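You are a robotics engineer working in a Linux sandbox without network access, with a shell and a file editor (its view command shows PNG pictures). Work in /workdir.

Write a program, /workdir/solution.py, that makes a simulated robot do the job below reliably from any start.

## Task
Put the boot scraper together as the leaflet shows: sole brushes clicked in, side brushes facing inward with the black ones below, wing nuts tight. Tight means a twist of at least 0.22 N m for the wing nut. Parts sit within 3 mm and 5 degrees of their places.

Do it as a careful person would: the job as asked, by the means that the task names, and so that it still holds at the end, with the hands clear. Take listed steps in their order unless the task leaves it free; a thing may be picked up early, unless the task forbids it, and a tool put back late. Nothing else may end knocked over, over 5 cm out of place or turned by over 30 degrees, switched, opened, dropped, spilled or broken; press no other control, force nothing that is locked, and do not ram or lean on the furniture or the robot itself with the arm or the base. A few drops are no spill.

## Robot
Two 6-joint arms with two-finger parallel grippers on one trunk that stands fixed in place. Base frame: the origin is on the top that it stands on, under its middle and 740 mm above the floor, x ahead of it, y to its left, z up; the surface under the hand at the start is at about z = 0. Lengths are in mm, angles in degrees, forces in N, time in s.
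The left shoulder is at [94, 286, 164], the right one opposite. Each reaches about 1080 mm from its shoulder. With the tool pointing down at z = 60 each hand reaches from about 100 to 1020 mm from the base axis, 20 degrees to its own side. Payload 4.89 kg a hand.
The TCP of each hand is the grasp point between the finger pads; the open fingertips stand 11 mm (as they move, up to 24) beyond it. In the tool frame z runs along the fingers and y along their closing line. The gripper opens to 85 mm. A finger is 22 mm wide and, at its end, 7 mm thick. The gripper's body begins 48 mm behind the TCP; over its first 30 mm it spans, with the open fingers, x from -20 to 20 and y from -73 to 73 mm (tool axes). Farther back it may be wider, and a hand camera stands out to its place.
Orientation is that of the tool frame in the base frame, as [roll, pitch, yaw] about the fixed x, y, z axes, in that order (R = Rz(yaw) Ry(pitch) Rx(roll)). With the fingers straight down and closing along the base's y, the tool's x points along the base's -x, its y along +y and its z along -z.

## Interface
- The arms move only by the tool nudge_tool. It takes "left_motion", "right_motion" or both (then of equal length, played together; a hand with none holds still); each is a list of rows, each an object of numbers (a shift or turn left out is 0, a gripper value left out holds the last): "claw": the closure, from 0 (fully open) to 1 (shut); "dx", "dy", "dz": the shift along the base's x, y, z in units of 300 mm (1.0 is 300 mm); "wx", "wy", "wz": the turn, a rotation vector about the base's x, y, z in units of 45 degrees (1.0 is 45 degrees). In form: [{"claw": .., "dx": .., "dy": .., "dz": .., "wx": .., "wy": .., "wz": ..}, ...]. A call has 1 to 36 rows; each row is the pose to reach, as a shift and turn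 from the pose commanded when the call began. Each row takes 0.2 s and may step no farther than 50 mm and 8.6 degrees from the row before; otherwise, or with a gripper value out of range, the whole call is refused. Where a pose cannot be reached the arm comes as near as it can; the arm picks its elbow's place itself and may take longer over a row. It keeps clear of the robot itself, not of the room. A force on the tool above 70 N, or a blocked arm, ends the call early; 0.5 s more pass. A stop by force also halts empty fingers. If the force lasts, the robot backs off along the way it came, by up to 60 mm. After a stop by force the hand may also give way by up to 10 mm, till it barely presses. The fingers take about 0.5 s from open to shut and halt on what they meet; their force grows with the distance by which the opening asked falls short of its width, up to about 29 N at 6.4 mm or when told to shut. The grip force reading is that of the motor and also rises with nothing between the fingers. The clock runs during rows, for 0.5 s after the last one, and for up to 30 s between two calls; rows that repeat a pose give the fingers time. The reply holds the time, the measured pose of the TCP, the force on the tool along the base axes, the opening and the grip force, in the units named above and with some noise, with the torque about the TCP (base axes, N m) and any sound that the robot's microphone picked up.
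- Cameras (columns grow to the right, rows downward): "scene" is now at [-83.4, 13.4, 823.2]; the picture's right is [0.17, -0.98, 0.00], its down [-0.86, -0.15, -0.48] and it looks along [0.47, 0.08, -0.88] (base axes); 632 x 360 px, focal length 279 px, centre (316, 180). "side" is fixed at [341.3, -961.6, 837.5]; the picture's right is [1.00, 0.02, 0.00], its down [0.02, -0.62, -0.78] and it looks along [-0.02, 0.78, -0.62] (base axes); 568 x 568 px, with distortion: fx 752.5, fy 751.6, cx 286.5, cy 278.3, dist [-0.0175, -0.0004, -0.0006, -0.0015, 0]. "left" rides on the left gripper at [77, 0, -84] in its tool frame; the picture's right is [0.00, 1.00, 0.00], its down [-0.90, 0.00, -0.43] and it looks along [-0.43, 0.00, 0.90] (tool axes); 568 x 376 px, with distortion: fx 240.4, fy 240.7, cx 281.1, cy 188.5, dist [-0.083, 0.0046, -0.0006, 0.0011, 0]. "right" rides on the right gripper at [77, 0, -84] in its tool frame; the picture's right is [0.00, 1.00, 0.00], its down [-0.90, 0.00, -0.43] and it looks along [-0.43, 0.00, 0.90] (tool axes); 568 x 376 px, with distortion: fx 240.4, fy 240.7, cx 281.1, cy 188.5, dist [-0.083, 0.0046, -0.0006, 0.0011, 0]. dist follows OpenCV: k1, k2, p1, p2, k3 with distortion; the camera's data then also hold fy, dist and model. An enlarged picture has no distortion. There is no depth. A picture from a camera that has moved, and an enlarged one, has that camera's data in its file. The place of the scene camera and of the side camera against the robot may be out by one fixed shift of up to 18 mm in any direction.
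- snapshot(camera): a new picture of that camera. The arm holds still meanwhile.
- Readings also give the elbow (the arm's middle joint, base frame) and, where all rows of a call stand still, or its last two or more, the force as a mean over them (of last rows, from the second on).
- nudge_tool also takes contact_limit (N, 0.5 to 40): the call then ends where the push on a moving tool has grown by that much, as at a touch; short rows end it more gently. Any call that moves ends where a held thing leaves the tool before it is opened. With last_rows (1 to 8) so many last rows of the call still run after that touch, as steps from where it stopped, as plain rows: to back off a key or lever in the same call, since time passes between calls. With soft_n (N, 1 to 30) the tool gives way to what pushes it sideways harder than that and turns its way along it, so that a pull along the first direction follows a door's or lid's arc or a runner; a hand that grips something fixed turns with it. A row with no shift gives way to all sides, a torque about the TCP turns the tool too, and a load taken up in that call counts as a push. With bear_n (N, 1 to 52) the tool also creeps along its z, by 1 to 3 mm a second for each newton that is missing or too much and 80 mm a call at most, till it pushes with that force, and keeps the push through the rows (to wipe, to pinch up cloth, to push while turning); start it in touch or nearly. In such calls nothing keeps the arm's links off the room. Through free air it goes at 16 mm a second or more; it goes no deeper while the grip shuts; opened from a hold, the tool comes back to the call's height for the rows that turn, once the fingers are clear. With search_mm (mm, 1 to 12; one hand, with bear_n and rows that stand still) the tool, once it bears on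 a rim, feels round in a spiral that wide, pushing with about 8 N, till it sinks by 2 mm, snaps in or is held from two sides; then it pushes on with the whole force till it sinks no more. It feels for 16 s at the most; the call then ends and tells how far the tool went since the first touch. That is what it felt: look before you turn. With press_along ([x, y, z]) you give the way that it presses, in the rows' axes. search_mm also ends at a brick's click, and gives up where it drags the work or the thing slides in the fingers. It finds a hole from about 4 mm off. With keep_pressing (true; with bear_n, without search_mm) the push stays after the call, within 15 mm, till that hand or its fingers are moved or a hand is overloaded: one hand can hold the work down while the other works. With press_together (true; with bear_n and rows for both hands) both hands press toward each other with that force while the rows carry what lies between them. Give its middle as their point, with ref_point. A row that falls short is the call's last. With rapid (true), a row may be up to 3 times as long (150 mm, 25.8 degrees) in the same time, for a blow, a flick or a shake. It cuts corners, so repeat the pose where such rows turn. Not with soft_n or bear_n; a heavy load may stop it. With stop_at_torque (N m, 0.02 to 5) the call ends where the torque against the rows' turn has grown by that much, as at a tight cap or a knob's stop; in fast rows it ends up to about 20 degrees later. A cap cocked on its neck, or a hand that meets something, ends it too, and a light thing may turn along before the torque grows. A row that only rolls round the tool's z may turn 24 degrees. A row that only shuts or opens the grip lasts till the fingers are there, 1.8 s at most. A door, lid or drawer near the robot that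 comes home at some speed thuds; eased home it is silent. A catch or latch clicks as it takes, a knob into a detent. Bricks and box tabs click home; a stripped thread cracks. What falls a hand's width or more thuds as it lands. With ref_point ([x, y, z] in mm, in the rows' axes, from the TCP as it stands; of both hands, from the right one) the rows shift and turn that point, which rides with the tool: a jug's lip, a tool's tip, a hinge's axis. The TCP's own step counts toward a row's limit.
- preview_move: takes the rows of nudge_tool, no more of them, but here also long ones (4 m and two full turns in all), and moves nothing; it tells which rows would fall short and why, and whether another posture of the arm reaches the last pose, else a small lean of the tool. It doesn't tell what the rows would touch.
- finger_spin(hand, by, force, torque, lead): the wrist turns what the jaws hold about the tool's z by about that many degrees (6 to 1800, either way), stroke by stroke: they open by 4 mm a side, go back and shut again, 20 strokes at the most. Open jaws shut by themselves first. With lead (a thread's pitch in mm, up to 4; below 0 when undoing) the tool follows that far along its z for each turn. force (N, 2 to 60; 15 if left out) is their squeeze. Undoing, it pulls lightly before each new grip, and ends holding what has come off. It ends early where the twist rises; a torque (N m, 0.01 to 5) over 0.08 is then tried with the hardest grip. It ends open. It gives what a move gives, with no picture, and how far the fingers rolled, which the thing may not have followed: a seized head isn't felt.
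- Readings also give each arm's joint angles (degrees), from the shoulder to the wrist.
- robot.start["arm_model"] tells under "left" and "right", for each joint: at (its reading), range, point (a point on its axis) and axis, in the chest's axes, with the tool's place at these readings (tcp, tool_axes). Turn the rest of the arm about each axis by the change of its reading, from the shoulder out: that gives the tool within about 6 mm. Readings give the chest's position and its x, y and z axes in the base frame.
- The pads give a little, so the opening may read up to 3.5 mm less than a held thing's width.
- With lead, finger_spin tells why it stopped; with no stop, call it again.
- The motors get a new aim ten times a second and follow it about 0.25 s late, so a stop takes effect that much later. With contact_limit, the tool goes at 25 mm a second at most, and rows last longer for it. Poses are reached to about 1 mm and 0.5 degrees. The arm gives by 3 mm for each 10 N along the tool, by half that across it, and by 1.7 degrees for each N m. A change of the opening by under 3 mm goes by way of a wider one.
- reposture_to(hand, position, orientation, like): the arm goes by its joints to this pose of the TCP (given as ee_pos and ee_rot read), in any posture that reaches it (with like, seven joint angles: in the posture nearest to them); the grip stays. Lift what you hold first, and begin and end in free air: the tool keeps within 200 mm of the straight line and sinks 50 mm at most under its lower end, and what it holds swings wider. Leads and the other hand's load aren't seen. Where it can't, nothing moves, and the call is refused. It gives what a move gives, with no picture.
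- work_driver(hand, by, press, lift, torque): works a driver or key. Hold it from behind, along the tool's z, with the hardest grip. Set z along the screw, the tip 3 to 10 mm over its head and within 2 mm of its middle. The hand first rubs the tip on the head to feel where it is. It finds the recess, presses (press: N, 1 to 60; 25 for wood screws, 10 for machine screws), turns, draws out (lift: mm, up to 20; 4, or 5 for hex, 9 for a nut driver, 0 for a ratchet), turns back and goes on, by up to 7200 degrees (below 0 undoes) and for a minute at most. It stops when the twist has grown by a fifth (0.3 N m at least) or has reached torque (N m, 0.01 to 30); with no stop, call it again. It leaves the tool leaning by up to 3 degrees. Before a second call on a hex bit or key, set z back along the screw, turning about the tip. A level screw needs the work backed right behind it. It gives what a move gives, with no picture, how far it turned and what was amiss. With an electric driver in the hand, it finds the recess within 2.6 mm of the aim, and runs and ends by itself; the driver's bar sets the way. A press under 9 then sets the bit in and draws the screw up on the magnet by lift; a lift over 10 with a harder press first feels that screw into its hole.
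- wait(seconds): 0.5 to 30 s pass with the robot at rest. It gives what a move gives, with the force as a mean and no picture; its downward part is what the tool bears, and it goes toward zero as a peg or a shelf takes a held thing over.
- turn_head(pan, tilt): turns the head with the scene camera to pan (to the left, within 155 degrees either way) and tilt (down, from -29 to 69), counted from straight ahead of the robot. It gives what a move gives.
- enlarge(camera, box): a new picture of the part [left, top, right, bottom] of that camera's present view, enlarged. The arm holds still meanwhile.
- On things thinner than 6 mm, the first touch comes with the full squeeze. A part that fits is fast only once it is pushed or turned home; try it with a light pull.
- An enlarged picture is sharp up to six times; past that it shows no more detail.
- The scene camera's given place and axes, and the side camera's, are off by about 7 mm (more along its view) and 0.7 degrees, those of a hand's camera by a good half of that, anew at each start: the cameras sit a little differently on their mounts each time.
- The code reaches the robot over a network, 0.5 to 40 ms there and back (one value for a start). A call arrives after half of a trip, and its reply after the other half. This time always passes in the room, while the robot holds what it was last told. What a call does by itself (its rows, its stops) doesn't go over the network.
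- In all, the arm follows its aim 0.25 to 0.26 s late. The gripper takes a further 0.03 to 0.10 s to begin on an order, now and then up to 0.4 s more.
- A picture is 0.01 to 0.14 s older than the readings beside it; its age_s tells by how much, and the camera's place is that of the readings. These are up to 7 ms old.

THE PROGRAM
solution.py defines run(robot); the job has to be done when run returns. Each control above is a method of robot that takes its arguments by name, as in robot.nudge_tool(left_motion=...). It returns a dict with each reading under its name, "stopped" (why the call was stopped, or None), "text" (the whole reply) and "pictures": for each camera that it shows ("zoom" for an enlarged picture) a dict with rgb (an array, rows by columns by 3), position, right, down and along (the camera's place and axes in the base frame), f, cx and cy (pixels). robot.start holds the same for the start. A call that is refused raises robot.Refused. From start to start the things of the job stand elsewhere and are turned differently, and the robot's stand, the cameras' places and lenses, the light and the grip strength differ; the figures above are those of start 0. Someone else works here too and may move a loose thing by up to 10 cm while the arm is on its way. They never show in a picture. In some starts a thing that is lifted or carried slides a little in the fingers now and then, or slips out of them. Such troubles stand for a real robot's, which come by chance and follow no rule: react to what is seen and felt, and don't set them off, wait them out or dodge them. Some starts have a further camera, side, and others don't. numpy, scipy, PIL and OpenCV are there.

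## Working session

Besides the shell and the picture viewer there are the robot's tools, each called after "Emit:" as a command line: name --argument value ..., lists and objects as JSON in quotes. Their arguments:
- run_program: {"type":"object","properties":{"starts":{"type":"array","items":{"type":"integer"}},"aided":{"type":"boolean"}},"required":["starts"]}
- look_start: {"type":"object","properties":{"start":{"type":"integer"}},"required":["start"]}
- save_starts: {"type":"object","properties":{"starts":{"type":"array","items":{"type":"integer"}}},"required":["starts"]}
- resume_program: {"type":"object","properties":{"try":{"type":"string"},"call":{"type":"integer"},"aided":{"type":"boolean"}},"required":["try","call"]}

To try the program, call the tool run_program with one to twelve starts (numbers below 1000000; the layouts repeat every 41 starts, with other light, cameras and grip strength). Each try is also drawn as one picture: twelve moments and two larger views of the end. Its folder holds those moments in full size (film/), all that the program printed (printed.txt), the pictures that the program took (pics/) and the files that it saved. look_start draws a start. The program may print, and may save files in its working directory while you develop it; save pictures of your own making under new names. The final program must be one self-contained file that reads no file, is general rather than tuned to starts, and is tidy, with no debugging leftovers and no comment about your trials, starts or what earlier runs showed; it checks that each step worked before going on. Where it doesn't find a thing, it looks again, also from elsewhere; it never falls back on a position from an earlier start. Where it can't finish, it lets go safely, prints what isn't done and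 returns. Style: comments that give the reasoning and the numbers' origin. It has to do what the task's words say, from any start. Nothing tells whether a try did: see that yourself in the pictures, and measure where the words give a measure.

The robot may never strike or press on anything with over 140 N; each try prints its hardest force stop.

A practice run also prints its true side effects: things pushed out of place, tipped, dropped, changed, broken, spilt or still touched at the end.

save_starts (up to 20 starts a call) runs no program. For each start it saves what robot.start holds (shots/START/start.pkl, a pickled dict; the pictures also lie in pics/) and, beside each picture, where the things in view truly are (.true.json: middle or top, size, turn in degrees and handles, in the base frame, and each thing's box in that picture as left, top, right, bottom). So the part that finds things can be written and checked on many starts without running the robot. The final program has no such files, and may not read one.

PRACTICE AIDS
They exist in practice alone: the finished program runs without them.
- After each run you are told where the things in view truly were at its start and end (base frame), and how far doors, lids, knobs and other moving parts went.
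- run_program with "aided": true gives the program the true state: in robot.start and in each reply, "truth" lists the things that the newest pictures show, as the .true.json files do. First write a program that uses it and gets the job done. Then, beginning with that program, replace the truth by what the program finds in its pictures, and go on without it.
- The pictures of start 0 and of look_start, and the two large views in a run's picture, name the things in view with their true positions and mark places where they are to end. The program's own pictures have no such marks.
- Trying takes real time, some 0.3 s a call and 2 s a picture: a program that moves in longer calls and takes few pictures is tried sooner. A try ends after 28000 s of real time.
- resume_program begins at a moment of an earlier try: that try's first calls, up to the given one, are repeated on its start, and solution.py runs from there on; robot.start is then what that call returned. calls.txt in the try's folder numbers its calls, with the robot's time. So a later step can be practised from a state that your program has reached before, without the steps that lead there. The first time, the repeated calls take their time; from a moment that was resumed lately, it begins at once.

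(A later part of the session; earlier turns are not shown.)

View /workdir/v/ends2.png

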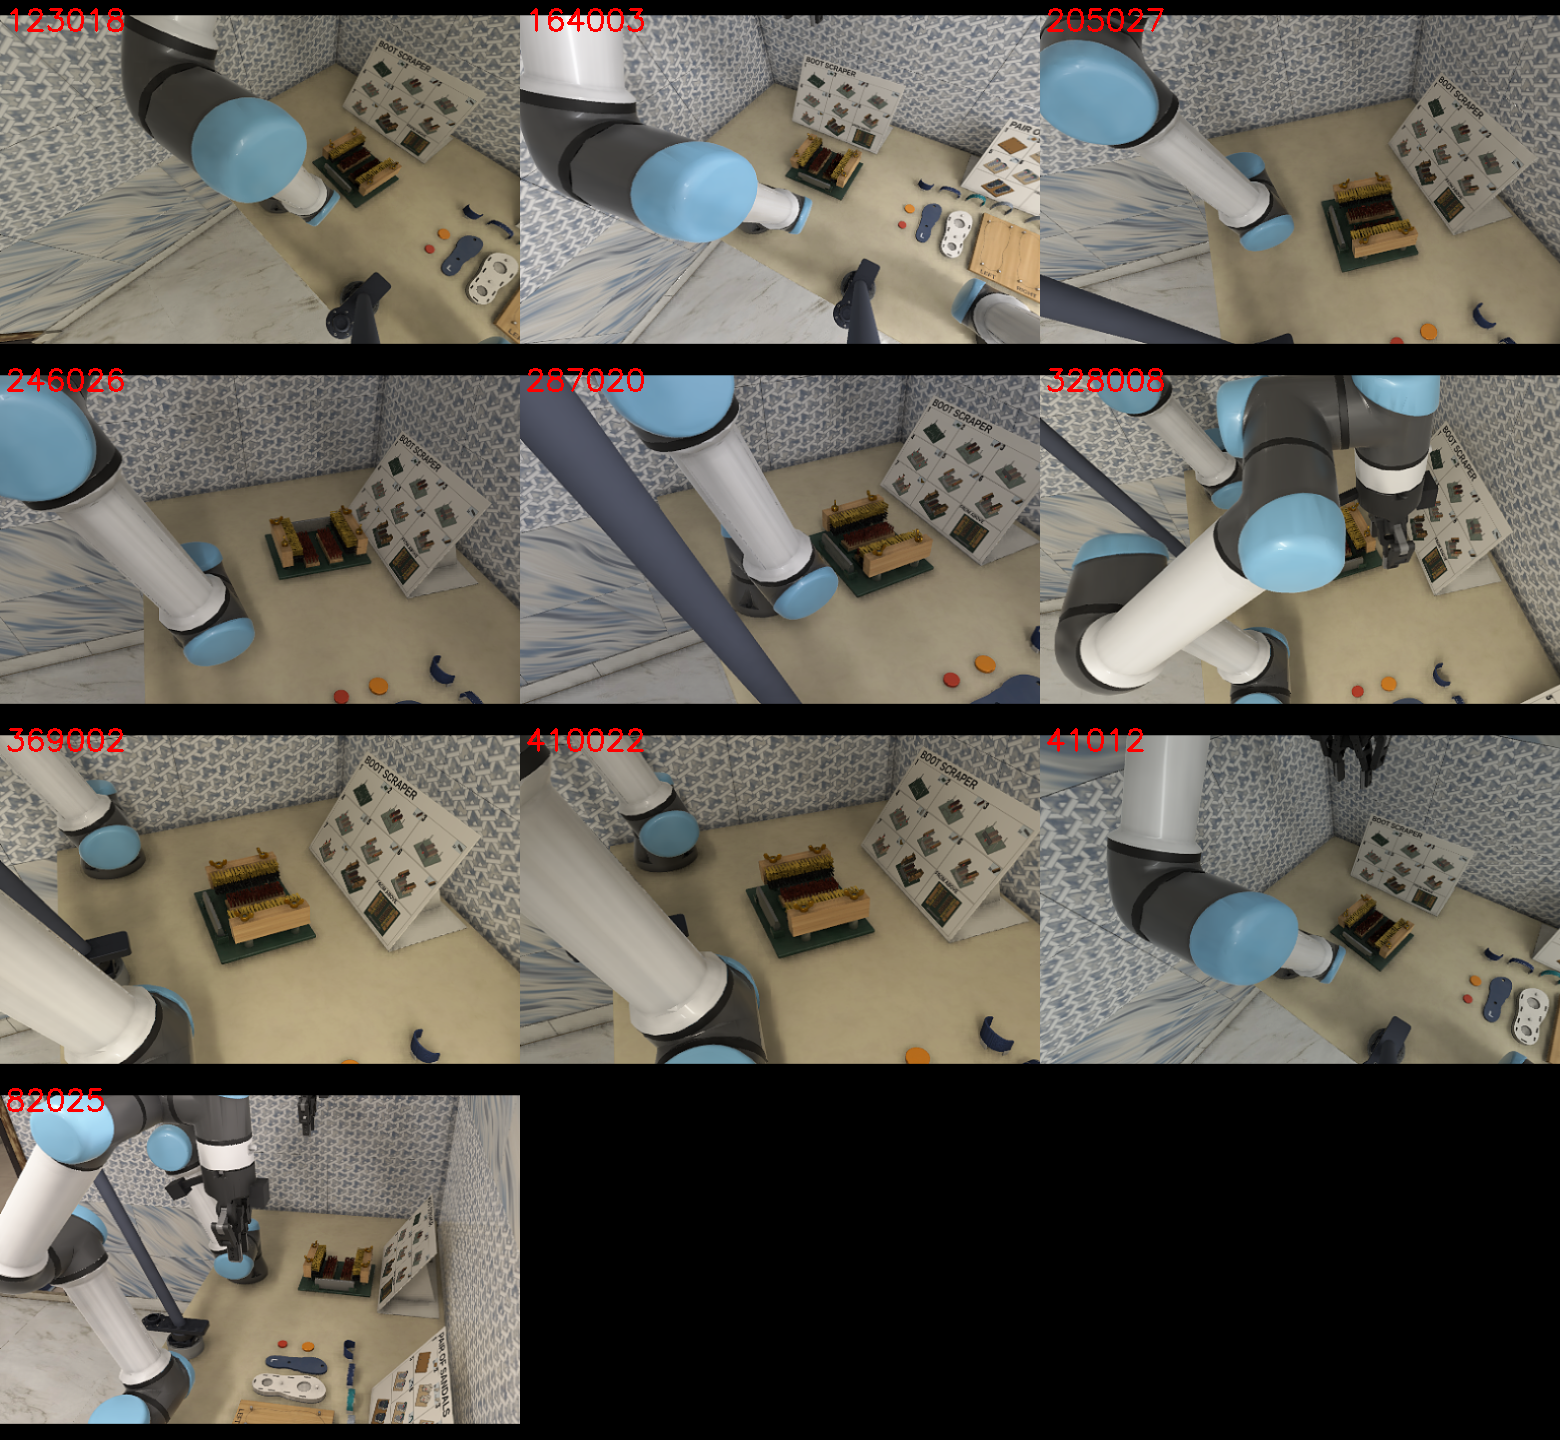

